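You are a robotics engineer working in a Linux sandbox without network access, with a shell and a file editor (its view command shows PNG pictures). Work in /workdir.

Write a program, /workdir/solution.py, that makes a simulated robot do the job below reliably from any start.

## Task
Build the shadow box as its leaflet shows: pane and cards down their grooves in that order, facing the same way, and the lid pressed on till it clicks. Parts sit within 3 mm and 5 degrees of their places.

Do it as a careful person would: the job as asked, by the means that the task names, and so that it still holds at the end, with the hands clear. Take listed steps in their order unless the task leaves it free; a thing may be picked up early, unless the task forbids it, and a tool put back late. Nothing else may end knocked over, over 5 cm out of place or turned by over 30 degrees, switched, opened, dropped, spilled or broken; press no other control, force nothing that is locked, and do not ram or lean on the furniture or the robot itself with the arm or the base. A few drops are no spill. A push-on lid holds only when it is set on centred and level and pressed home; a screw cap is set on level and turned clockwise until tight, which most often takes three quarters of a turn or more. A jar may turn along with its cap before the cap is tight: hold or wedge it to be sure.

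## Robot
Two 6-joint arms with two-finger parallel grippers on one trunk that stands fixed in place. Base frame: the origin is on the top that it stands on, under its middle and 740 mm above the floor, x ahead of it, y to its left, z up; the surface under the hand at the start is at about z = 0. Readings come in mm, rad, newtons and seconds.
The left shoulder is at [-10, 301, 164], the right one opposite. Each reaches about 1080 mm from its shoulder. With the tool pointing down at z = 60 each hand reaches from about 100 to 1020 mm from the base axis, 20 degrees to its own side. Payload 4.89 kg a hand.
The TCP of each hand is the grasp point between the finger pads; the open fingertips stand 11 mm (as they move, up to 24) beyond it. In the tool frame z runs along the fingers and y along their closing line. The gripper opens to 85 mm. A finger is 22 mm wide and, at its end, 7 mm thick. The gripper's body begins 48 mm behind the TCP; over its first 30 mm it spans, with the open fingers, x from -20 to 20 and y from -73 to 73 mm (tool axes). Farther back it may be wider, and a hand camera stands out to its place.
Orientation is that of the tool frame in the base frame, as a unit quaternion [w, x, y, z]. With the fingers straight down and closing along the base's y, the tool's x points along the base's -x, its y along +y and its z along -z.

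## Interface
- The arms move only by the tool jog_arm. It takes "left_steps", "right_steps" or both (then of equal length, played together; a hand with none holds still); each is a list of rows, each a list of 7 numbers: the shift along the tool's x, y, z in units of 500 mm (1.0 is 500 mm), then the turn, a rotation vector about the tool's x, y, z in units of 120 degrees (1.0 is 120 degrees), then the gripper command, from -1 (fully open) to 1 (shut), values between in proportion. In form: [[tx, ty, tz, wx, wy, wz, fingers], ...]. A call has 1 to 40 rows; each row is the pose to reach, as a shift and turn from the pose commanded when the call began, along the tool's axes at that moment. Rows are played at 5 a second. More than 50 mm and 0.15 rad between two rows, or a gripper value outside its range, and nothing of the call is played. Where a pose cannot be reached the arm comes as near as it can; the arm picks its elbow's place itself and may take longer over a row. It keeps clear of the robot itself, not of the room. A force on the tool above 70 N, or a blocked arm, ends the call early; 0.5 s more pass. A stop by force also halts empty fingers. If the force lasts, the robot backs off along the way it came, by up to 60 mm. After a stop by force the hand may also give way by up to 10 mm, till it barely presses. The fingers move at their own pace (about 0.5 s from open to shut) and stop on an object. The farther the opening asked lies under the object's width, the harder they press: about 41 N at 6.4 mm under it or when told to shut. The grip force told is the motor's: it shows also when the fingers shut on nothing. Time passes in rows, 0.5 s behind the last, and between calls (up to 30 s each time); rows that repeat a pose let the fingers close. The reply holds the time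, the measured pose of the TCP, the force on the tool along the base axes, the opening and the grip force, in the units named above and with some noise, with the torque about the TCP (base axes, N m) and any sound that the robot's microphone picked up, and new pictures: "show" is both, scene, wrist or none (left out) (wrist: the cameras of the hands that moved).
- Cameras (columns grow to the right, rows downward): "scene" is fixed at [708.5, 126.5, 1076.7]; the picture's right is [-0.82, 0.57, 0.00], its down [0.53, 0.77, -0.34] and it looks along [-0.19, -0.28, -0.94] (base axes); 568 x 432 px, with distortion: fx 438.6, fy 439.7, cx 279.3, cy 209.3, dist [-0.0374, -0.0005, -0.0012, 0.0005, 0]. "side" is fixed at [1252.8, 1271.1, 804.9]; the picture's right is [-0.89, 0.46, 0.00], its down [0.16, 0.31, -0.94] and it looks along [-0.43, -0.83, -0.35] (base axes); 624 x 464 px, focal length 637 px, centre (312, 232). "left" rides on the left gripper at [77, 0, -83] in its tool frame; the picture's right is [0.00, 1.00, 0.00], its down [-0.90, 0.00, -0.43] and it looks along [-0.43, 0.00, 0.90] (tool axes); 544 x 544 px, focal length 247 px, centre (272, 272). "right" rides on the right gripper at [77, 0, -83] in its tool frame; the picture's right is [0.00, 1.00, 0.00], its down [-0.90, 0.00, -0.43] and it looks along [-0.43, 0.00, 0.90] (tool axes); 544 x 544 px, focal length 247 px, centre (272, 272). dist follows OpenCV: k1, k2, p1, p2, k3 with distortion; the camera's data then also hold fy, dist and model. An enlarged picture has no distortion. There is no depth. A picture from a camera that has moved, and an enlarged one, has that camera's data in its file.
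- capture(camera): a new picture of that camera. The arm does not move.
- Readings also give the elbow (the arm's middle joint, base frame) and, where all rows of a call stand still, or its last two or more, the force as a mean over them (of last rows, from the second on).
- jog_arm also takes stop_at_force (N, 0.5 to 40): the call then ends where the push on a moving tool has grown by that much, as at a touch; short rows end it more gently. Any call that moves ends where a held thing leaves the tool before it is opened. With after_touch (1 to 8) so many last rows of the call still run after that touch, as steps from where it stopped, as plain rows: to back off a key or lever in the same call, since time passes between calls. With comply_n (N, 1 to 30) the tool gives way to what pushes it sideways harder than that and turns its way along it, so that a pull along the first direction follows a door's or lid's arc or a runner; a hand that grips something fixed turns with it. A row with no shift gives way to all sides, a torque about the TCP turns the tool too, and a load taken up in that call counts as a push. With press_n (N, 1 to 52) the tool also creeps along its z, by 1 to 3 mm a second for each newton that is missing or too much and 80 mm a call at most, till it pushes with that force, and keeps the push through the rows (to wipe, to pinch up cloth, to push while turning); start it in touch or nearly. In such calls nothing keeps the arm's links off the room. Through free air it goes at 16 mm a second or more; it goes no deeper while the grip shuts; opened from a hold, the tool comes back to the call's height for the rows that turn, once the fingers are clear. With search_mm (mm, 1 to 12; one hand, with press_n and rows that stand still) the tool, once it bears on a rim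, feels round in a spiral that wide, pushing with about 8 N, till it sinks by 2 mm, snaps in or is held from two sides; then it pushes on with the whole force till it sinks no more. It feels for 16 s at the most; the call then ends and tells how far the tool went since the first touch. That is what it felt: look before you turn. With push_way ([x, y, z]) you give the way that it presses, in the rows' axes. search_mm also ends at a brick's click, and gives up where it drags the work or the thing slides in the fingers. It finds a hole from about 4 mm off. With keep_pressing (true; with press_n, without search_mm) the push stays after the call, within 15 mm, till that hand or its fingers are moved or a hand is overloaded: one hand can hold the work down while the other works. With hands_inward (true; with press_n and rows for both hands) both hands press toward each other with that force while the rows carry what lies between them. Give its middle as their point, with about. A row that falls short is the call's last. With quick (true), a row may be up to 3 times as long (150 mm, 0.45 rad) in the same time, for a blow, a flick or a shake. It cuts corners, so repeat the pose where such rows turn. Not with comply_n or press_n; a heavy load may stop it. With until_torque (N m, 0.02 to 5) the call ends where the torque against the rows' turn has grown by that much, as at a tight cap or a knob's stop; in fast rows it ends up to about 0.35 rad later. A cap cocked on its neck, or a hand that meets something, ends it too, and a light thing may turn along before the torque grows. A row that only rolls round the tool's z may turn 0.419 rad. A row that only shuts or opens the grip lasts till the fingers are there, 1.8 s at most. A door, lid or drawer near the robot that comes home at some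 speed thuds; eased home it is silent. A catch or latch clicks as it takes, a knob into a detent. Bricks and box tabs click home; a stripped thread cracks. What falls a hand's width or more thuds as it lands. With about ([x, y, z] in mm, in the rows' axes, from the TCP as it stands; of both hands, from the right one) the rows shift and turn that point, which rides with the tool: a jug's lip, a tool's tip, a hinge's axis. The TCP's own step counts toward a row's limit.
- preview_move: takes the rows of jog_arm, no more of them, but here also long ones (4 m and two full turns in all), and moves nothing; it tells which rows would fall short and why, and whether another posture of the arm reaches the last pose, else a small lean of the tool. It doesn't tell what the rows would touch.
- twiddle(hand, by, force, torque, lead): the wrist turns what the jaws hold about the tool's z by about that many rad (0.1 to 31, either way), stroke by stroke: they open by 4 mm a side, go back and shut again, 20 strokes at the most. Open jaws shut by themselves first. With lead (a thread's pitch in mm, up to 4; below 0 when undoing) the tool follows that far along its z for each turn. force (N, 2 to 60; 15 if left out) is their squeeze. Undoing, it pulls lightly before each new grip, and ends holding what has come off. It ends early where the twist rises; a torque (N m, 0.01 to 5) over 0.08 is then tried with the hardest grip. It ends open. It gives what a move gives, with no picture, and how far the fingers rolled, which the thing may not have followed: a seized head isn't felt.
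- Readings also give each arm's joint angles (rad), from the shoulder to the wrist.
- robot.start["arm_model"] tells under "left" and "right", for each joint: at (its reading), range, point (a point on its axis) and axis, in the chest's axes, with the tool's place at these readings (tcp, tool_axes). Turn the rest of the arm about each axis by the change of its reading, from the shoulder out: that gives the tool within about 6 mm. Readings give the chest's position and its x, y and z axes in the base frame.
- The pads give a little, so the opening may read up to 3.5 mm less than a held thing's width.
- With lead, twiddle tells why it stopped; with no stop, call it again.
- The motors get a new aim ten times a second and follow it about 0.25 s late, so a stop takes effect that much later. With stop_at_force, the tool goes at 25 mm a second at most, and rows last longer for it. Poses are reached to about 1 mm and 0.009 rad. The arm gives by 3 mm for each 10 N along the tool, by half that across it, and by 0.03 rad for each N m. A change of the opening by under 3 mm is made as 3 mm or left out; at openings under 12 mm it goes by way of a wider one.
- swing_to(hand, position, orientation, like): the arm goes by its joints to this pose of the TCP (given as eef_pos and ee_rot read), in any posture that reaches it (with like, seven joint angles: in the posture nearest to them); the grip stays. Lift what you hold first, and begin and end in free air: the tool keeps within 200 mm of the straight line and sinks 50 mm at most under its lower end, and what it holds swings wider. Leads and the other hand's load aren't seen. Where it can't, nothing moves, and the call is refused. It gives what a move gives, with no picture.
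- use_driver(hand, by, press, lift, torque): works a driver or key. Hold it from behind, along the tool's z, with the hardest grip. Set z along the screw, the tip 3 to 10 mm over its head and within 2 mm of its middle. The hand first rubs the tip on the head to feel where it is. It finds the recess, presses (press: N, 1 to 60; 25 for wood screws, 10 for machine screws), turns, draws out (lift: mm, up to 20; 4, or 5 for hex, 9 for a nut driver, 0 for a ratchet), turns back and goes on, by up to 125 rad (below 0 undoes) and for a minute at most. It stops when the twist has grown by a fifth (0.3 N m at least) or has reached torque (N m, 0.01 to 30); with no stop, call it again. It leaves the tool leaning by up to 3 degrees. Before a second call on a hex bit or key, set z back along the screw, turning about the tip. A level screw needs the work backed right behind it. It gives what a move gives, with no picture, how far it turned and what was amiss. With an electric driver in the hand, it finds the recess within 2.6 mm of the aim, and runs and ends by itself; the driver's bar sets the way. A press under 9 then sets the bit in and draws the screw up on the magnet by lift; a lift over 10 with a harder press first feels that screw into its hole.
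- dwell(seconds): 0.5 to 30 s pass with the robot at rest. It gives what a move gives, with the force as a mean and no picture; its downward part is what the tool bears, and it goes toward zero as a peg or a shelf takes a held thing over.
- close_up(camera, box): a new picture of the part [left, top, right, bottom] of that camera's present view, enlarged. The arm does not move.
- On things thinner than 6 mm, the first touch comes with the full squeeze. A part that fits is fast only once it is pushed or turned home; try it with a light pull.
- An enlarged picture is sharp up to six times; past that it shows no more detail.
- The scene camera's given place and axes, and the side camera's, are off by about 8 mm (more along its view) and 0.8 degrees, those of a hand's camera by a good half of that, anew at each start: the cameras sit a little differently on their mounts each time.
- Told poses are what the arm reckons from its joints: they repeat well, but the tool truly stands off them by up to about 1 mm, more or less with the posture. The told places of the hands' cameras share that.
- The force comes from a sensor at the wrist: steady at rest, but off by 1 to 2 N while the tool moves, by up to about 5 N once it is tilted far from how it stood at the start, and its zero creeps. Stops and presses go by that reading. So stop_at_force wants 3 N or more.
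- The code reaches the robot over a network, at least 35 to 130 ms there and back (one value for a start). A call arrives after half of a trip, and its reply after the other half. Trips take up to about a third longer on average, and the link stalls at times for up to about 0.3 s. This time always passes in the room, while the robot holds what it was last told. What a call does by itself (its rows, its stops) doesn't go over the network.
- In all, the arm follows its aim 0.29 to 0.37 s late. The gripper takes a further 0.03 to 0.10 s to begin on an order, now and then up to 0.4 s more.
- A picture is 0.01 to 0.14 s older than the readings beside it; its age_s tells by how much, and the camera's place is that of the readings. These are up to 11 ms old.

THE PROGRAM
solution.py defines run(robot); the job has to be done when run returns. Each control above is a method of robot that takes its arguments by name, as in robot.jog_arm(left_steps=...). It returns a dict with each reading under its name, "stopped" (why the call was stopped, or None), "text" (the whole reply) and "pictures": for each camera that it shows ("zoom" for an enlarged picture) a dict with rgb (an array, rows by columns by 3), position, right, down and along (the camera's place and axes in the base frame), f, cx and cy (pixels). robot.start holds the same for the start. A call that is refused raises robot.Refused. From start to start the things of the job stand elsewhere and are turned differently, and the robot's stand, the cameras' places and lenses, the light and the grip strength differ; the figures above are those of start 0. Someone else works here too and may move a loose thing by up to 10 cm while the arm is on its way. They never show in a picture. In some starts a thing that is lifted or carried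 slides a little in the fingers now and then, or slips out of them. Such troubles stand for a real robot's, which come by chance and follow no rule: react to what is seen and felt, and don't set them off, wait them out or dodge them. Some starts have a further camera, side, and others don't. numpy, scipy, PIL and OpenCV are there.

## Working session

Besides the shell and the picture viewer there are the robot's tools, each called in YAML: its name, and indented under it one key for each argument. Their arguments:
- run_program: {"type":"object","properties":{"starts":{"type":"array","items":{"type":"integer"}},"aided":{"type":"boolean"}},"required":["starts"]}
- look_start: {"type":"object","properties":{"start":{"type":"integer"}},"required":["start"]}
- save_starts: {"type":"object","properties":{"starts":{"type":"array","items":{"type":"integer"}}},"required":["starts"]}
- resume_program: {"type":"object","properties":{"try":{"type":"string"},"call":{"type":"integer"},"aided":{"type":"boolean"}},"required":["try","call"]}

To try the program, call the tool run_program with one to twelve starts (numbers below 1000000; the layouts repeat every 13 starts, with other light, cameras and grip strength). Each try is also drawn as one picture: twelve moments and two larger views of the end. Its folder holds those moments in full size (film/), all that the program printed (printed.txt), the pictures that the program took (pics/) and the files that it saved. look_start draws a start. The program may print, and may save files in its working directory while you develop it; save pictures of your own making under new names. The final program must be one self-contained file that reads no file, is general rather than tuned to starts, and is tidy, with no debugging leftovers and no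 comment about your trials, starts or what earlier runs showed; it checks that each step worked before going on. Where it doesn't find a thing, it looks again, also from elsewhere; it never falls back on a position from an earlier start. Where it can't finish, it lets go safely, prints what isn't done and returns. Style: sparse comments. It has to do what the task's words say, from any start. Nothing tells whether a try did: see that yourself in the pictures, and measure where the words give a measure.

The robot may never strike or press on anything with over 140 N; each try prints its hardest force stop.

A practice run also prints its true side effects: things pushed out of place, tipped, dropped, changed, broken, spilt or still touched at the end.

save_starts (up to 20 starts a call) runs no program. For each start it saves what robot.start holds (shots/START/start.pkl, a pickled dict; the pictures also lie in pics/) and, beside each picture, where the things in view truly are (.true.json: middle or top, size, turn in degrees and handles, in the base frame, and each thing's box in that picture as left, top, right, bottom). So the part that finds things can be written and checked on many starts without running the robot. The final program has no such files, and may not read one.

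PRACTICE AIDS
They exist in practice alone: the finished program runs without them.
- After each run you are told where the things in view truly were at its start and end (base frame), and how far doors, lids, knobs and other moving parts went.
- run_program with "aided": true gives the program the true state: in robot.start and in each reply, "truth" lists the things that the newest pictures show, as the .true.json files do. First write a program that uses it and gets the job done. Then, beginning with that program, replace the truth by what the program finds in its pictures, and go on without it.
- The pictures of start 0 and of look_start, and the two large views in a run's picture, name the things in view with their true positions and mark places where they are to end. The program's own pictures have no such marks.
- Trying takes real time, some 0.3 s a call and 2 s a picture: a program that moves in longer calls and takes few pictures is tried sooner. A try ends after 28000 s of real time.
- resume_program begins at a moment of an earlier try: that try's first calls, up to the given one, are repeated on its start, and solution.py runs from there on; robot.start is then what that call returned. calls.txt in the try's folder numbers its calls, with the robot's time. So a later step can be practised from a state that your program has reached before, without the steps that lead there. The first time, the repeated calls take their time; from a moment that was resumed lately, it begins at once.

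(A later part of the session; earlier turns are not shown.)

```bash
cd /workdir && ls && wc -l src/*.py w/harness.py && cat src/a_base.py src/b_fit.py
```

```text
mk.py
mk_aided.sh
pics
runs
shots
solution.py
src
src_old
src_v2
start0
w
   98 src/a_base.py
  100 src/b_find.py
  320 src/b_fit.py
  152 src/c_hand.py
  275 src/d_job.py
  112 w/harness.py
 1057 total
"""Builds the shadow box: six cards and the pane down their grooves, then the lid.

Lengths are in mm in the base frame. A thing's own axes are x through its face
(towards the viewer), y along it and z up.
"""
from itertools import product

import cv2
import numpy as np
from scipy.ndimage import gaussian_filter1d, map_coordinates
from scipy.optimize import least_squares, minimize
from scipy.spatial.transform import Rotation

# The leaflet's steps, from the back wall to the window.
ORDER = ("yellow", "pink", "teal", "blue", "purple", "black", "pane")
# Hue, its tolerance and the least saturation.
HUES = dict(wood=(35, 16, 0.25), yellow=(49, 19, 0.45), pink=(345, 25, 0.17), teal=(165, 28, 0.2),
            blue=(222, 22, 0.25), purple=(282, 30, 0.2))
# The outline of each picture on its card: y from the middle, and height over the lower edge.
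SCENERY = dict(
    yellow=[(-8.5 + 12 * np.cos(a), 70 + 12 * np.sin(a)) for a in np.linspace(0, 2 * np.pi, 7)],
    pink=[(-44, 9), (14, 66), (44, 39), (59, 59)],
    teal=[(-63, 26), (-26, 62), (9, 29), (30, 48), (63, 18)],
    blue=[(-63, 16), (-36, 28), (-6, 33), (-6, 42), (8, 54), (20, 42), (20, 32), (63, 16)],
    purple=[(-45, 8), (-20, 20), (10, 26), (28, 26), (34, 48), (41, 30), (50, 60), (60, 25)],
    black=[(-60, 38), (-48, 76), (-34, 16), (18, 16)],
    pane=[(-61, 10), (61, 10), (61, 86), (-61, 86)])
GROOVE_PITCH = 9.0
RIM = np.array([[-36, -80, 0], [-36, 80, 0], [36, 80, 0], [36, -80, 0]], float)
RIM_Z = 130.0
BOARD_Z = 9.0
SEAT_DEPTH = 107.0
CARD_W, CARD_H, CARD_T = 140.0, 100.0, 2.0
LID_H, LID_T, KNOB_H, KNOB_D = 12.0, 6.0, 20.0, 22.0
SHEET_W, SHEET_H = 420, 297
# The leaflet's drawings: left, top, right, bottom and shade.
SHEET_BLOCKS = [(8, 5, 192, 24, 0.6), (18, 53, 84, 110, 0.1), (28, 234, 78, 284, 0.6),
                (140, 215, 218, 286, 0.1), (266, 220, 400, 288, 0.1)]
SHEET_BLOCKS += [(22 + 101 * (k % 4), 54 + 88 * (k // 4), 86 + 101 * (k % 4), 112 + 88 * (k // 4), 0.45)
                 for k in range(1, 8)]

DIRECTIONS = 12
TIP = 24.0
UP = np.array([0.0, 0.0, 1.0])
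POINTING_DOWN = np.diag([-1.0, 1.0, -1.0])


class Trouble(Exception):
    pass


def turn(axis, degrees):
    return Rotation.from_euler(axis, degrees, degrees=True).as_matrix()


def wrap(degrees, period=360.0):
    return (degrees + period / 2) % period - period / 2


def attitude(yaw, lean=0.0):
    """Tool pointing down; at yaw 0 the camera is on the -x side, and lean raises that side."""
    return turn("z", yaw) @ POINTING_DOWN @ turn("y", lean)


class Pose:
    def __init__(self, p, R):
        self.p, self.R = np.array(p, float), R

    @classmethod
    def flat(cls, x, y, z, yaw):
        return cls([x, y, z], turn("z", yaw))

    @property
    def yaw(self):
        return np.degrees(np.arctan2(self.R[1, 0], self.R[0, 0]))

    def __call__(self, points):
        return np.asarray(points, float) @ self.R.T + self.p

    def __matmul__(self, other):
        return Pose(self(other.p), self.R @ other.R)

    def inverse(self):
        return Pose(-self.R.T @ self.p, self.R.T)

    def shifted(self, shift):
        return Pose(self.p + shift, self.R)

    def raised(self, height):
        return self.shifted(height * UP)

    def gap(self, other):
        """Shift and rotation vector that lead to other, in this pose's axes."""
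        return self.R.T @ (other.p - self.p), Rotation.from_matrix(self.R.T @ other.R).as_rotvec()

    def toward(self, other, share):
        shift, spin = self.gap(other)
        return self @ Pose(share * shift, Rotation.from_rotvec(share * spin).as_matrix())


# ---------------------------------------------------------------- pictures

class View:
    """A picture from a hand's camera, placed by the TCP reading and the camera's mount."""

    def __init__(self, picture, tcp, mount):
        self.rgb = np.asarray(picture["rgb"]).astype(np.float32)
        self.told = np.array([picture[k] for k in ("right", "down", "along")], float)
        self.f, self.centre = picture["f"], np.array([picture["cx"], picture["cy"]], float)
        self.size = np.array(self.rgb.shape[1::-1])
        self.tcp = np.array(tcp, float)
        self.clear = np.pad(np.ones(self.size[::-1] - 6, np.uint8), 3)
        self.maps = {}
        self.place(mount)

    def place(self, mount):
        self.eye = self.tcp + self.told.T @ mount[:3]
        self.axes = Rotation.from_rotvec(mount[3:]).as_matrix().T @ self.told
        return self

    def project(self, points):
        d = (np.asarray(points, float) - self.eye) @ self.axes.T
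        return self.centre + self.f * d[..., :2] / np.maximum(d[..., 2:], 1.0)

    def scale(self, points):
        """Pixels per mm there."""
        return self.f / np.maximum((np.asarray(points) - self.eye) @ self.axes[2], 1.0)

    def span(self, length, places):
        return min(int(length * self.scale(places.mean(0)) + 0.5), 20)

    def cover(self, corners):
        """Marks a convex body that blocks the view."""
        hull = cv2.convexHull(np.clip(self.project(corners), -9000, 9000).astype(np.int32))
        cv2.fillConvexPoly(self.clear, hull, 0)

    def pixel(self, u, v):
        """The number of the pixel there; the picture's margin stands for all that lies beyond it."""
        width, height = (int(n) for n in self.size)
        return np.clip(v, 0, height - 1).astype(np.int32) * width + np.clip(u, 0, width - 1).astype(np.int32)

    def shows(self, uv):
        return self.clear.take(self.pixel(uv[..., 0], uv[..., 1])) > 0

    def sights(self, p, R, points):
        """For many poses of a thing, the slopes of the rays to its points, and their pixels."""
        x, y, z = turned(self.axes @ R, points) + np.float32((p - self.eye) @ self.axes.T).T[..., None]
        reach = 1 / np.maximum(z, 1)
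        x, y = x * reach, y * reach
        f, cx, cy = (float(n) for n in (self.f, *self.centre))
        return x, y, self.pixel(cx + f * x, cy + f * y)

    def likeness(self, colour, slack=0):
        """How much each pixel, or one within slack, looks like the colour, judged against the grey board."""
        if slack:
            if (colour, slack) not in self.maps:
                self.maps[colour, slack] = widened(self.likeness(colour), slack)
            return self.maps[colour, slack]
        if colour not in self.maps:
            soft = cv2.GaussianBlur(self.rgb, (0, 0), 1) + 3
            tint = np.log(soft[::4, ::4, [0, 2]] / soft[::4, ::4, [1]])
            grey = soft[::4, ::4][(np.abs(tint).max(2) < 0.24) & (soft[::4, ::4, 1] > 70)]
            board = np.median(grey, axis=0) if len(grey) > 200 else np.full(3, 170)
            hue, rich, light = cv2.split(cv2.cvtColor((soft / board).astype(np.float32), cv2.COLOR_RGB2HSV))
            if colour in HUES:
                middle, width, least = HUES[colour]
                like = ramp(np.abs(wrap(hue - middle)), width + 4, width - 4) * ramp(rich, least, least + 0.12)
                like *= ramp(light * rich, 0.04, 0.09)
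            elif colour == "black":
                like = ramp(light, 0.5, 0.3) * ramp(light * rich, 0.13, 0.07)
            else:
                like = ramp(light, 0.2, 0.35) * ramp(rich, 0.4, 0.25)
            self.maps[colour] = like
        return self.maps[colour]

    def edges(self, slack):
        """For each direction, how clear an edge runs within slack pixels of each pixel."""
        if 0 not in self.maps:
            soft = cv2.GaussianBlur(np.log(self.rgb + 25), (0, 0), 1.1)
            gx, gy = (cv2.Sobel(soft, cv2.CV_32F, *order) / 8 for order in ((1, 0), (0, 1)))
            xx, xy, yy = ((a * b).sum(2) for a, b in ((gx, gx), (gx, gy), (gy, gy)))
            self.maps[0] = np.empty((DIRECTIONS, *xx.shape), np.uint8)
            for way, clarity in enumerate(self.maps[0]):
                c, s = (float(f(way * np.pi / DIRECTIONS)) for f in (np.cos, np.sin))
                power = yy * c * c - 2 * xy * c * s + xx * s * s
                across, along = np.sqrt(np.abs(power)), np.sqrt(np.abs(xx + yy - power))
                clarity[:] = 255 * np.maximum(across - 1.5 * along, 0) / (across + 0.03)
        if slack not in self.maps:
            self.maps[slack] = np.array([widened(clarity, slack) for clarity in self.maps[0]])
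        return self.maps[slack]


def widened(image, slack):
    disc = cv2.getStructuringElement(cv2.MORPH_ELLIPSE, (2 * slack + 1,) * 2)
    return cv2.GaussianBlur(cv2.dilate(image, disc), (0, 0), slack / 2)


def ramp(value, zero, one):
    return np.clip((value - zero) / (one - zero), 0, 1)


def turned(R, points):
    """x, y and z of the points, for each of many turns."""
    return np.float32(np.swapaxes(R, 0, 1)) @ np.float32(points.T)


def sample(image, uv):
    at = [uv[..., 1] - 0.5, uv[..., 0] - 0.5]
    if image.ndim == 2:
        return map_coordinates(image, at, order=1, mode="nearest")
    return np.stack([sample(image[..., k], uv) for k in range(image.shape[2])], -1)


def box(low, high):
    return np.array([[x, y, z] for z in (high[2], low[2]) for x in (low[0], high[0]) for y in (low[1], high[1])])


def box_edges(low, high):
    """End, end and the normals of the two faces that meet there."""
    unit, ends = np.eye(3), np.array([low, high], float)
    for axis, i, j in product(range(3), (0, 1), (0, 1)):
        u, v = (axis + 1) % 3, (axis + 2) % 3
        foot = ends[i, u] * unit[u] + ends[j, v] * unit[v]
        yield (*(foot + ends[:, [axis]] * unit[axis]), (2 * i - 1) * unit[u], (2 * j - 1) * unit[v])


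def top_edges(low, high):
    corners = box([*low, 0], [*high, 0])[[0, 1, 3, 2]].astype(float)
    return [(a, b, UP, UP) for a, b in zip(corners, np.roll(corners, 1, 0))]


def outline(corners, count):
    """Points spread along a closed polygon."""
    corners = np.array(corners, float)
    shares = (np.arange(count)[:, None, None] + 0.5) / count
    return (corners + shares * (np.roll(corners, 1, 0) - corners)).reshape(-1, 3)


class Shape:
    """Dots along the edges of a thing, spots that have its colour and spots beside it, in its own axes."""

    def __init__(self, edges, colour, spots, beside=None, leans=(0,)):
        self.colour, self.spots, self.beside, self.leans = colour, spots, beside, leans
        dots = []
        for a, b, *normals in edges:
            length = np.linalg.norm(b - a)
            if length > 10:
                dots += [(a + (k + 0.5) / 20 * (b - a), (b - a) / length, *normals) for k in range(20)]
        self.points, self.tangents, *self.normals = np.array(dots).transpose(1, 0, 2)

    def facing(self, p, R, view, dots=slice(None)):
        """For many poses, which dots lie on a face that is turned to the camera."""
        eye = np.float32((view.eye - p)[:, None] @ R)[:, 0]
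        first, second = (eye @ np.float32(n[dots].T) > (n * self.points)[dots].sum(1) for n in self.normals)
        return first | second

    def coloured(self, p, R, views, slack=0):
        def share(spots, least, slack=0):
            found = seen = 0
            for view in views:
                pixels = view.sights(p, R, spots)[2]
                shown = view.clear.take(pixels)
                found = found + (view.likeness(self.colour, view.span(slack, p)).take(pixels) * shown).sum(1)
                seen = seen + shown.sum(1)
            return found / np.maximum(seen, least)

        own = share(self.spots, 0.6 * len(self.spots), slack)
        return own if self.beside is None else own * ramp(own - share(self.beside, 1), 0, 0.3)

    def outlined(self, p, R, views, slack, every=1):
        found = seen = whole = 0
        dots = slice(every // 2, None, every)
        for view in views:
            x, y, pixels = view.sights(p, R, self.points[dots])
            dx, dy, dz = turned(view.axes @ R, self.tangents[dots])
            way = np.rint(np.arctan2(dy - y * dz, dx - x * dz) * (DIRECTIONS / np.pi)).astype(np.int32) % DIRECTIONS
            facing = self.facing(p, R, view, dots)
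            shown = facing * view.clear.take(pixels)
            edges = view.edges(view.span(slack, p))
            found = found + (edges.take(way * view.clear.size + pixels) * shown).sum(1) / 255
            seen, whole = seen + shown.sum(1), np.maximum(whole, facing.sum(1))
        return found / np.maximum(seen, 0.75 * whole + 1e-6)

    def rate(self, p, R, views, slack, every):
        """How well each of many poses matches the pictures, in colour and, where that is fair, in outline."""
        def batches(numbers):
            return np.array_split(numbers, len(numbers) // 1000 + 1)

        scores = np.concatenate([self.coloured(p[k], R[k], views, slack / 2) for k in batches(np.arange(len(p)))])
        scores[scores < 0.5 * scores.max()] = 0
        for k in batches(np.flatnonzero(scores)):
            if len(k):
                scores[k] = np.sqrt(scores[k]) * self.outlined(p[k], R[k], views, slack, every)
        return scores

    def search(self, views, about, spans, step, keep=1):
        """The best poses on a level grid round a pose. spans: x and y in mm, yaw in degrees."""
        steps = (step, step, 0.9 * step)
        x, y, yaws = (size * np.arange(-(span // size), span // size + 1) for span, size in zip(spans, steps))
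        places = about.p + np.array([(a, b, 0) for a in x for b in y])
        turns = np.array([turn("z", about.yaw + yaw) @ turn("y", lean) for yaw in yaws for lean in self.leans], "f")
        scores = self.rate(np.tile(np.float32(places), (len(turns), 1)), np.repeat(turns, len(places), 0), views,
                           0.6 * step, 2).reshape(len(turns), -1)
        best, left = [], scores.max(0)
        for _ in range(keep):
            k = np.argmax(left)
            best.append(Pose(places[k], Rotation.from_matrix(turns[np.argmax(scores[:, k])]).as_matrix()))
            left[(np.abs(places - places[k]) < 2.5 * step).all(1)] = -1
        return best

    def trace(self, pose, view, reach):
        """The dots that show, and the nearest clear edge across each: dot numbers, pixels and normals."""
        uv = view.project(pose(self.points))
        dots = np.flatnonzero(self.facing(pose.p[None], pose.R[None], view)[0] & view.shows(uv))
        uv, along = uv[dots], view.project(pose(self.points + self.tangents)[dots]) - uv[dots]
        along /= np.linalg.norm(along, axis=1, keepdims=True) + 1e-9
        across = along[:, ::-1] * [1, -1]
        reach = np.maximum(reach * view.scale(pose(self.points[dots])), 1.5)[:, None]
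        offsets = np.arange(-20, 20.1, 0.5)
        grid = uv[:, None] + offsets[:, None] * across[:, None]
        colours = np.mean([sample(view.rgb, grid + k * along[:, None]) for k in (-3, -1, 1, 3)], 0)
        slope = np.linalg.norm(gaussian_filter1d(colours, 1.6, axis=1, order=1, mode="nearest"), axis=2)
        before, top, after = slope[:, :-2], slope[:, 1:-1], slope[:, 2:]
        contrast = top / (colours[:, 1:-1].mean(2) + 25)
        worth = (top >= before) & (top > after) & (contrast > 0.008) & (np.abs(offsets[1:-1]) < 1.5 * reach)
        worth = worth * contrast / (contrast + 0.03) * np.exp(-(offsets[1:-1] / reach) ** 2)
        at = np.arange(len(dots)), np.argmax(worth, axis=1)
        nudge = 0.25 * (after - before)[at] / np.maximum((2 * top - before - after)[at], 1e-6)
        good = worth[at] > 0
        return dots[good], (uv + (offsets[1:-1][at[1]] + nudge)[:, None] * across)[good], across[good], len(dots)

    def fit(self, views, place, x0, spread, reaches=(1.5, 0.8, 0.5)):
        """Refines x so that the pose place(x, view) lies on the pictures' edges.

        Returns x and the share of the dots that found an edge.
        """
        def misses(x):
            found = []
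            for view, (dots, uv, across, _) in zip(views, marks):
                points = place(x, view)(self.points[dots])
                found.append(((view.project(points) - uv) * across).sum(1) / view.scale(points))
            return np.concatenate(found)

        x, spread = np.array(x0, float), np.array(spread, float)
        for reach in reaches:
            marks = [self.trace(place(x, view), view, reach) for view in views]
            x = least_squares(lambda x: np.r_[misses(x), 0.3 * (x - x0) / spread], x, x_scale=spread, max_nfev=20,
                              loss=lambda z: forgiving(z, len(spread)), f_scale=reach / 3).x
        return x, np.sum(np.abs(misses(x)) < 0.4) / max(sum(mark[3] for mark in marks), 40)

    def settle(self, views, pose, spread=None):
        """The pose nearby that fits best, and how sure it is, from 0 to 1."""
        def place(x, _=None):
            return pose @ Pose(x[:3], Rotation.from_rotvec(np.radians(x[3:])).as_matrix())

        x, share = self.fit(views, place, np.zeros(6), spread or (3, 3, 1.5, 0.01, 0.01 + max(self.leans), 2))
        pose = place(x)
        at = pose.p[None], pose.R[None], views
        return pose, share * np.sqrt(ramp(self.coloured(*at), 0, 0.5) * self.outlined(*at, 0.25))[0]

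    def find(self, views, about, spans, step):
        """The best pose within spans of about, and how sure it is."""
        found = []
        for rough in self.search(views, about, spans, step, keep=2):
            if step > 2:
                rough, = self.search(views, rough, (1.6 * step,) * 3, 1.5)
            for start in self.search(views, rough, (2.5, 2.5, 1), 0.5, keep=3):
                found.append(self.settle(views, start))
        return max(found, key=lambda pair: pair[1])

    def hunt(self, views, p, R):
        """Climbs from the best of many poses, in all six freedoms. Returns the top one and how sure it is."""
        chance, middle, tries = np.random.default_rng(0), self.spots.mean(0), 40
        for slack, keep in ((8, 400), (4, 80), (2, 16), (1, 5)):
            best = np.argsort(-self.rate(p, R, views, slack, 4))[:keep]
            p, R = p[best], R[best]
            for _ in range(4):
                shifts, spins = chance.normal(0, 0.5 * slack, (2, len(p) * tries, 3))
                shifts[::tries] = spins[::tries] = 0
                old = np.repeat(R, tries, 0)
                R = Rotation.from_rotvec(spins, degrees=True).as_matrix() @ old
                p = np.repeat(p, tries, 0) + shifts + (old - R) @ middle
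                best = self.rate(p, R, views, slack, 4).reshape(-1, tries).argmax(1) + np.arange(0, len(p), tries)
                p, R = p[best], R[best]
        return max((self.settle(views, Pose(*at), (5,) * 6) for at in zip(p, R)), key=lambda pair: pair[1])


def forgiving(z, priors):
    """Cauchy's loss and its derivatives, but for the last residuals, which stay squares."""
    loss = np.array([np.log1p(z), 1 / (1 + z), -1 / (1 + z) ** 2])
    loss[:, -priors:] = z[-priors:], np.ones(priors), np.zeros(priors)
    return loss


def rectangle(x, y):
    return [[-x, -y, 0], [-x, y, 0], [x, y, 0], [x, -y, 0]]


def card_shape(colour):
    edges = list(box_edges([-CARD_T / 2, -CARD_W / 2, -CARD_H], [CARD_T / 2, CARD_W / 2, 0]))
    border = outline([[0, -67, -6], [0, 67, -6], [0, 67, -95], [0, -67, -95]], 8)
    beside = outline([[0, -90, 20], [0, 90, 20], [0, 90, -120], [0, -90, -120]], 4)
    return Shape(edges, colour, border, None if colour == "pane" else beside, leans=(-1.8, 0, 1.8))


def scenery_shape(colour):
    """Only the yellow card's picture doesn't show from behind."""
    corners, front = np.array([(0, y, height - CARD_H) for y, height in SCENERY[colour]], float), np.eye(3)[0]
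    return Shape([(a, b, front, front if colour == "yellow" else -front) for a, b in zip(corners, corners[1:])],
                 colour, corners)


FRAME = Shape([edge for edge in box_edges([-36, -80, -80], [36, 80, 0]) if edge[1][2] == 0]
              + top_edges([-31, -71.5], [31, 71.5]), "wood",
              outline(rectangle(33.5, 76), 8), outline(rectangle(52, 100), 5))
CARDS = {colour: card_shape(colour) for colour in ORDER}
LID = Shape([*box_edges([-36, -80, -6], [36, 80, 0]), *top_edges([-26, 12], [26, 64]), *top_edges([-26, -64], [26, -12])],
            "wood", outline(rectangle(31, 72), 8), np.r_[outline(rectangle(48, 92), 4), outline(rectangle(10, 40), 1)[::2]])
```

```bash
cd /workdir && cat src/b_find.py src/c_hand.py
```

```text
# ---------------------------------------------------------------- finding things

def sheet_at(x, y, yaw):
    """The leaflet's sheet, from the middle of its lower edge."""
    return Pose.flat(x, y, 3, yaw) @ Pose([0, 0, 0], turn("y", -30))


def sheet_pattern():
    """Points on the sheet and how light the print is there."""
    ink = np.ones((SHEET_H, SHEET_W), np.float32)
    for left, top, right, bottom, shade in SHEET_BLOCKS:
        ink[top:bottom, left:right] = shade
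    ink = cv2.GaussianBlur(ink, (0, 0), 5)
    v, u = np.mgrid[4:SHEET_H:8, 4:SHEET_W:8].reshape(2, -1)
    return np.c_[0 * u, u - SHEET_W / 2, SHEET_H - v], ink[v, u]


def find_sheet(views):
    points, shades = sheet_pattern()
    images = [cv2.GaussianBlur(v.rgb[..., 2], (0, 0), 2) for v in views]

    def match(x):
        total, seen, placed = 0.0, 0.0, sheet_at(*x)(points)
        for view, image in zip(views, images):
            uv = view.project(placed)
            ok = view.shows(uv)
            if ok.mean() > 0.12:
                total += ok.mean() * correlation(sample(image, uv[ok]), shades[ok])
                seen += ok.mean()
        return total / (seen + 0.1)

    start = max(((x, y, 0) for x in range(200, 360, 14) for y in range(-260, 260, 14)), key=match)
    best = climb(match, start, (6, 6, 3))
    return sheet_at(*best), match(best)


def landings(shape, middle, spread, frame, count=300000):
    """Many poses in which a dropped thing may have come to rest round a place."""
    chance = np.random.default_rng(0)
    if shape is LID:
        angles = chance.uniform(-90, 90, count), *chance.normal(0, 14, (2, count))
    else:
        angles = (chance.normal(0, 10, count), chance.uniform(-160, 160, count).clip(-90, 90),
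                  20 * chance.standard_cauchy(count))
    R = np.float32((Rotation.from_rotvec(chance.normal(0, 0.1, (count, 3)))
                    * Rotation.from_euler("ZYX", np.transpose(angles), degrees=True)).as_matrix())
    centre = shape.spots.mean(0)
    p = np.c_[middle[:2] + chance.uniform(-spread, spread, (count, 2)), chance.uniform(0, 28, count)]
    on_frame = (np.abs(frame.inverse()(p)[:, :2]) < (70, 110)).all(1) & (chance.random(count) < 0.6)
    p[on_frame, 2] = chance.uniform(25, RIM_Z + 5, on_frame.sum())
    p[:, 2] -= (R[:, 2] @ np.float32(shape.points[::19] - centre).T).min(1)
    return np.float32(p - R @ centre), R


def right_way_round(views, colour, card):
    """Of the four poses with the same outline, the one that the card's picture bears out."""
    scenery, middle = scenery_shape(colour), Pose([0, 0, -CARD_H / 2], np.eye(3))

    def evidence(pose):
        at = pose.p[None], pose.R[None]
        shown = any(scenery.facing(*at, view).any() for view in views)
        return shown * (scenery.outlined(*at, views, 1.2)[0] - 0.35) + 0.03 * np.trace(pose.R)

    return max((card @ middle @ Pose([0, 0, 0], np.diag(signs)) @ middle.inverse()
                for signs in ((1, 1, 1), (1, -1, -1), (-1, 1, -1), (-1, -1, 1))), key=evidence)


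def correlation(a, b):
    a, b = a - a.mean(), b - b.mean()
    return a @ b / np.sqrt((a @ a) * (b @ b) + 1e-9)


def climb(score, start, steps):
    simplex = np.array(start, float) + np.r_[np.zeros((1, len(steps))), np.diag(steps)]
    return minimize(lambda x: -score(x), simplex[0], method="Nelder-Mead",
                    options=dict(initial_simplex=simplex, xatol=0.1, fatol=1e-3, maxfev=250)).x


def fit_mount(views, frame, mount):
    """The camera's true mount and the frame's pose, from pictures of the rim from several sides."""
    def place(x, view):
        view.place(x[4:])
        return Pose.flat(*x[:4])

    def misses(x):
        found = [(view.project(place(x, view)(RIM)) - uv) / view.scale(frame.p) for view, uv in zip(views, corners)]
        return np.r_[np.ravel(found), 0.3 * (x - x0) / spread]

    x0 = np.r_[frame.p, frame.yaw, mount]
    spread = np.array([20, 20, 3, 10, 5, 5, 5, 0.015, 0.015, 0.015])
    corners = []
    for view in views:
        rough, _ = FRAME.find([view.place(mount)], frame, (27, 27, 6), 3)
        closer = [FRAME.find([view], rough.raised(dz), (12, 12, 2), 1.5) for dz in range(-12, 13, 4)]
        corners.append(view.project(max(closer, key=lambda pair: pair[1])[0](RIM)))
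    x = least_squares(misses, x0, x_scale=spread, loss="soft_l1", f_scale=0.5).x
    x, share = FRAME.fit(views, place, x, spread)
    return x[4:], Pose.flat(*x[:4]), share


# ---------------------------------------------------------------- arms

def heading(pose):
    return np.degrees(np.arctan2(-pose.R[0, 1], pose.R[1, 1]))


def between(a, b, share):
    """A tool pose on the way from a to b; the wrist turns by way of yaw 0, clear of its stops."""
    yaw_a, yaw_b = heading(a), heading(b)
    tilt = Pose(a.p, turn("z", -yaw_a) @ a.R).toward(Pose(b.p, turn("z", -yaw_b) @ b.R), share)
    return Pose(tilt.p, turn("z", yaw_a + share * (yaw_b - yaw_a)) @ tilt.R)


def tipped(point, R):
    """The tool pose with its shut fingertips at a point."""
    return Pose(np.asarray(point, float) - TIP * R[:, 2], R)


class Hand:
    def __init__(self, robot, side):
        self.robot, self.side = robot, side
        self.reply = robot.start
        self.aperture = float(np.clip(self.read("opening"), 0, 85))
        model = robot.start["arm_model"][side]
        self.shoulder = np.add(model["point"][0], robot.start["chest position"])
        self.mirror = np.array([1.0, -1.0 if side == "left" else 1.0, 1.0])
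        picture = robot.start["pictures"][side]
        told = np.array([picture[k] for k in ("right", "down", "along")], float)
        self.told_mount = np.r_[told @ (picture["position"] - self.pose.p), 0, 0, 0]
        self.mount = self.told_mount.copy()
        self.told_in_tool = told @ self.pose.R
        self.aim = self.pose
        self.calibrated = False

    def read(self, name):
        return np.array(self.reply[f"{self.side}_{name}"], float)

    @property
    def pose(self):
        w, x, y, z = self.read("ee_rot")
        return Pose(self.read("eef_pos"), Rotation.from_quat([x, y, z, w]).as_matrix())

    def eye_at(self, eye, R):
        """The tool pose that puts the camera at eye."""
        return Pose(eye - R @ self.told_in_tool.T @ self.mount[:3], R)

    def watching(self, point, R, height):
        """The tool pose with the camera that high above a point, which it sees clear of the fingers."""
        sight = R @ turn("y", -8.5)[:, 2]
        return self.eye_at(point + sight * height / sight[2], R)

    def play(self, poses, **options):
        fingers = 1 - 2 * self.aperture / 85
        rows = [[float(v) for v in (*shift / 500, *spin / np.radians(120), fingers)]
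                for shift, spin in map(self.aim.gap, poses)]
        self.reply = self.robot.jog_arm(**{self.side + "_steps": rows}, show="none", **options)
        # The joints come to rest somewhere near their aim, so the readings correct it only in part.
        stopped, miss = self.reply["stopped"], np.linalg.norm(self.pose.p - poses[-1].p)
        self.aim = self.pose if stopped or miss > 15 else poses[-1].toward(self.pose, 0.3 * (miss < 2))
        return stopped

    def move(self, goal, step=30.0, **options):
        """A straight move that eases in and out. Returns why it stopped, if it did."""
        shift, spin = self.aim.gap(between(self.aim, goal, 0.25))
        rows = 6.4 * max(np.linalg.norm(shift) / step, np.linalg.norm(spin) / 0.14)
        if rows > 37:
            return self.move(between(self.aim, goal, 0.5), step, **options) or self.move(goal, step, **options)
        shares = (1 - np.cos(np.linspace(0, np.pi, int(rows) + 2)[1:])) / 2
        return self.play([between(self.aim, goal, s) for s in shares] + [goal], **options)

    def creep(self, goal, step, force):
        """Steady small steps that end at a touch. Returns why they stopped, if they did."""
        rows = int(np.clip(np.ceil(np.linalg.norm(goal.p - self.aim.p) / step), 1, 39))
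        return self.play([self.aim.toward(goal, k / rows) for k in range(1, rows + 1)] + [goal], stop_at_force=force)

    def go(self, *goals, step=30.0):
        for goal in goals:
            stopped = self.move(goal, step)
            shift, spin = self.pose.gap(goal)
            if stopped or np.linalg.norm(shift) > 8 or np.linalg.norm(spin) > 0.06:
                raise Trouble(f"the {self.side} arm did not get through ({stopped})")

    def settle(self, goal, point=(0, 0, TIP), within=0.45):
        """Goes to the goal till a point that rides with the tool is there, seen from above."""
        self.go(goal)
        for _ in range(6):
            if np.linalg.norm((self.pose(point) - goal(point))[:2]) < within:
                break
            self.play([goal, goal])

    def fingers(self, aperture, rows=4):
        self.aperture = aperture
        self.play([self.aim] * rows)

    def view(self, picture):
        view, inner = View(picture, self.pose.p, self.mount), float(self.read("opening")) / 2
        tip = TIP - 13 * (inner / 42.5) ** 2
        for side in (np.array([1, 1, 1]), np.array([1, -1, 1])):
            view.cover(self.pose(side * box([-12, inner - 1, -20], [12, inner + 11, tip])))
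            view.cover(self.pose(side * box([-18, inner + 2, -60], [18, inner + 26, tip - 36])))
            view.cover(self.pose(side * box([-20, 0, -70], [20, 72, -48])))
        return view

    def look(self, points=None, margin=12):
        """A picture, enlarged round the points if there are any."""
        if points is None:
            return self.view(self.robot.capture(camera=self.side)["pictures"][self.side])
        whole = self.robot.start["pictures"][self.side]
        axes = self.told_in_tool @ self.pose.R.T
        guess = View({**whole, **dict(zip(("right", "down", "along"), axes))}, self.pose.p, self.mount)
        uv = np.clip(guess.project(points).reshape(-1, 2), 0, guess.size)
        side = int(np.clip(np.ptp(uv, axis=0).max() + 2 * margin, guess.size.min() / 6, guess.size.min()))
        corner = np.clip((uv.min(0) + uv.max(0) - side) / 2, 0, guess.size - side).astype(int)
        part = [int(v) for v in (*corner, *(corner + side))]
        return self.view(self.robot.close_up(camera=self.side, box=part)["pictures"]["zoom"])

    def links(self, pose):
        """The arm at a tool pose as capsules (end, end, radius), and how much reach is to spare."""
        base, z = self.shoulder * self.mirror, pose.R[:, 2] * self.mirror
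        wrist = pose.p * self.mirror - 242 * z
        d = wrist - base
        pan = np.arctan2(d[1], d[0]) - np.arcsin(134 / max(np.hypot(d[0], d[1]), 135))
        ahead, inward = turn("z", np.degrees(pan)).T[:2]
        link = np.cross(z, inward)
        knuckle = wrist - 100 * link / np.linalg.norm(link)
        out, up = (knuckle - base) @ ahead, knuckle[2] - base[2]
        span = np.hypot(out, up)
        rise = np.arctan2(up, out) + np.arccos(min((425 ** 2 + span ** 2 - 392 ** 2) / (2 * 425 * span), 1))
        elbow = base + 425 * (np.cos(rise) * ahead + np.sin(rise) * UP)
        capsules = [(base + 38 * inward, base + 178 * inward, 62),
                    (base + 138 * inward, elbow + 138 * inward, 50),
                    (elbow + 20 * inward, elbow + 150 * inward, 60),
                    (elbow, knuckle - 127 * inward, 42),
                    (wrist, wrist + 180 * z, 50)]
        roll = pan - self.mirror[1] * np.radians(heading(pose))
        spare = min(800 - span, span - 200, 200 * (3.0 - abs(roll)))
        return [(a * self.mirror, b * self.mirror, r) for a, b, r in capsules], spare

    def room(self, path, sheet):
        """The least that is to spare along a path of tool poses, in reach or towards the leaflet."""
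        poses = [path[0]] + [between(a, b, s) for a, b in zip(path, path[1:]) for s in (0.25, 0.5, 0.75, 1)]
        along, into_sheet, least = np.linspace(0, 1, 24)[:, None], sheet.inverse(), np.inf
        for pose in poses:
            capsules, spare = self.links(pose)
            least = min(least, spare)
            for a, b, radius in capsules:
                q = into_sheet(a + along * (b - a))
                nearest = np.clip(q, [-4, -SHEET_W / 2, 0], [0, SHEET_W / 2, SHEET_H + 3])
                least = min(least, np.linalg.norm(q - nearest, axis=1).min() - radius)
        return least
```

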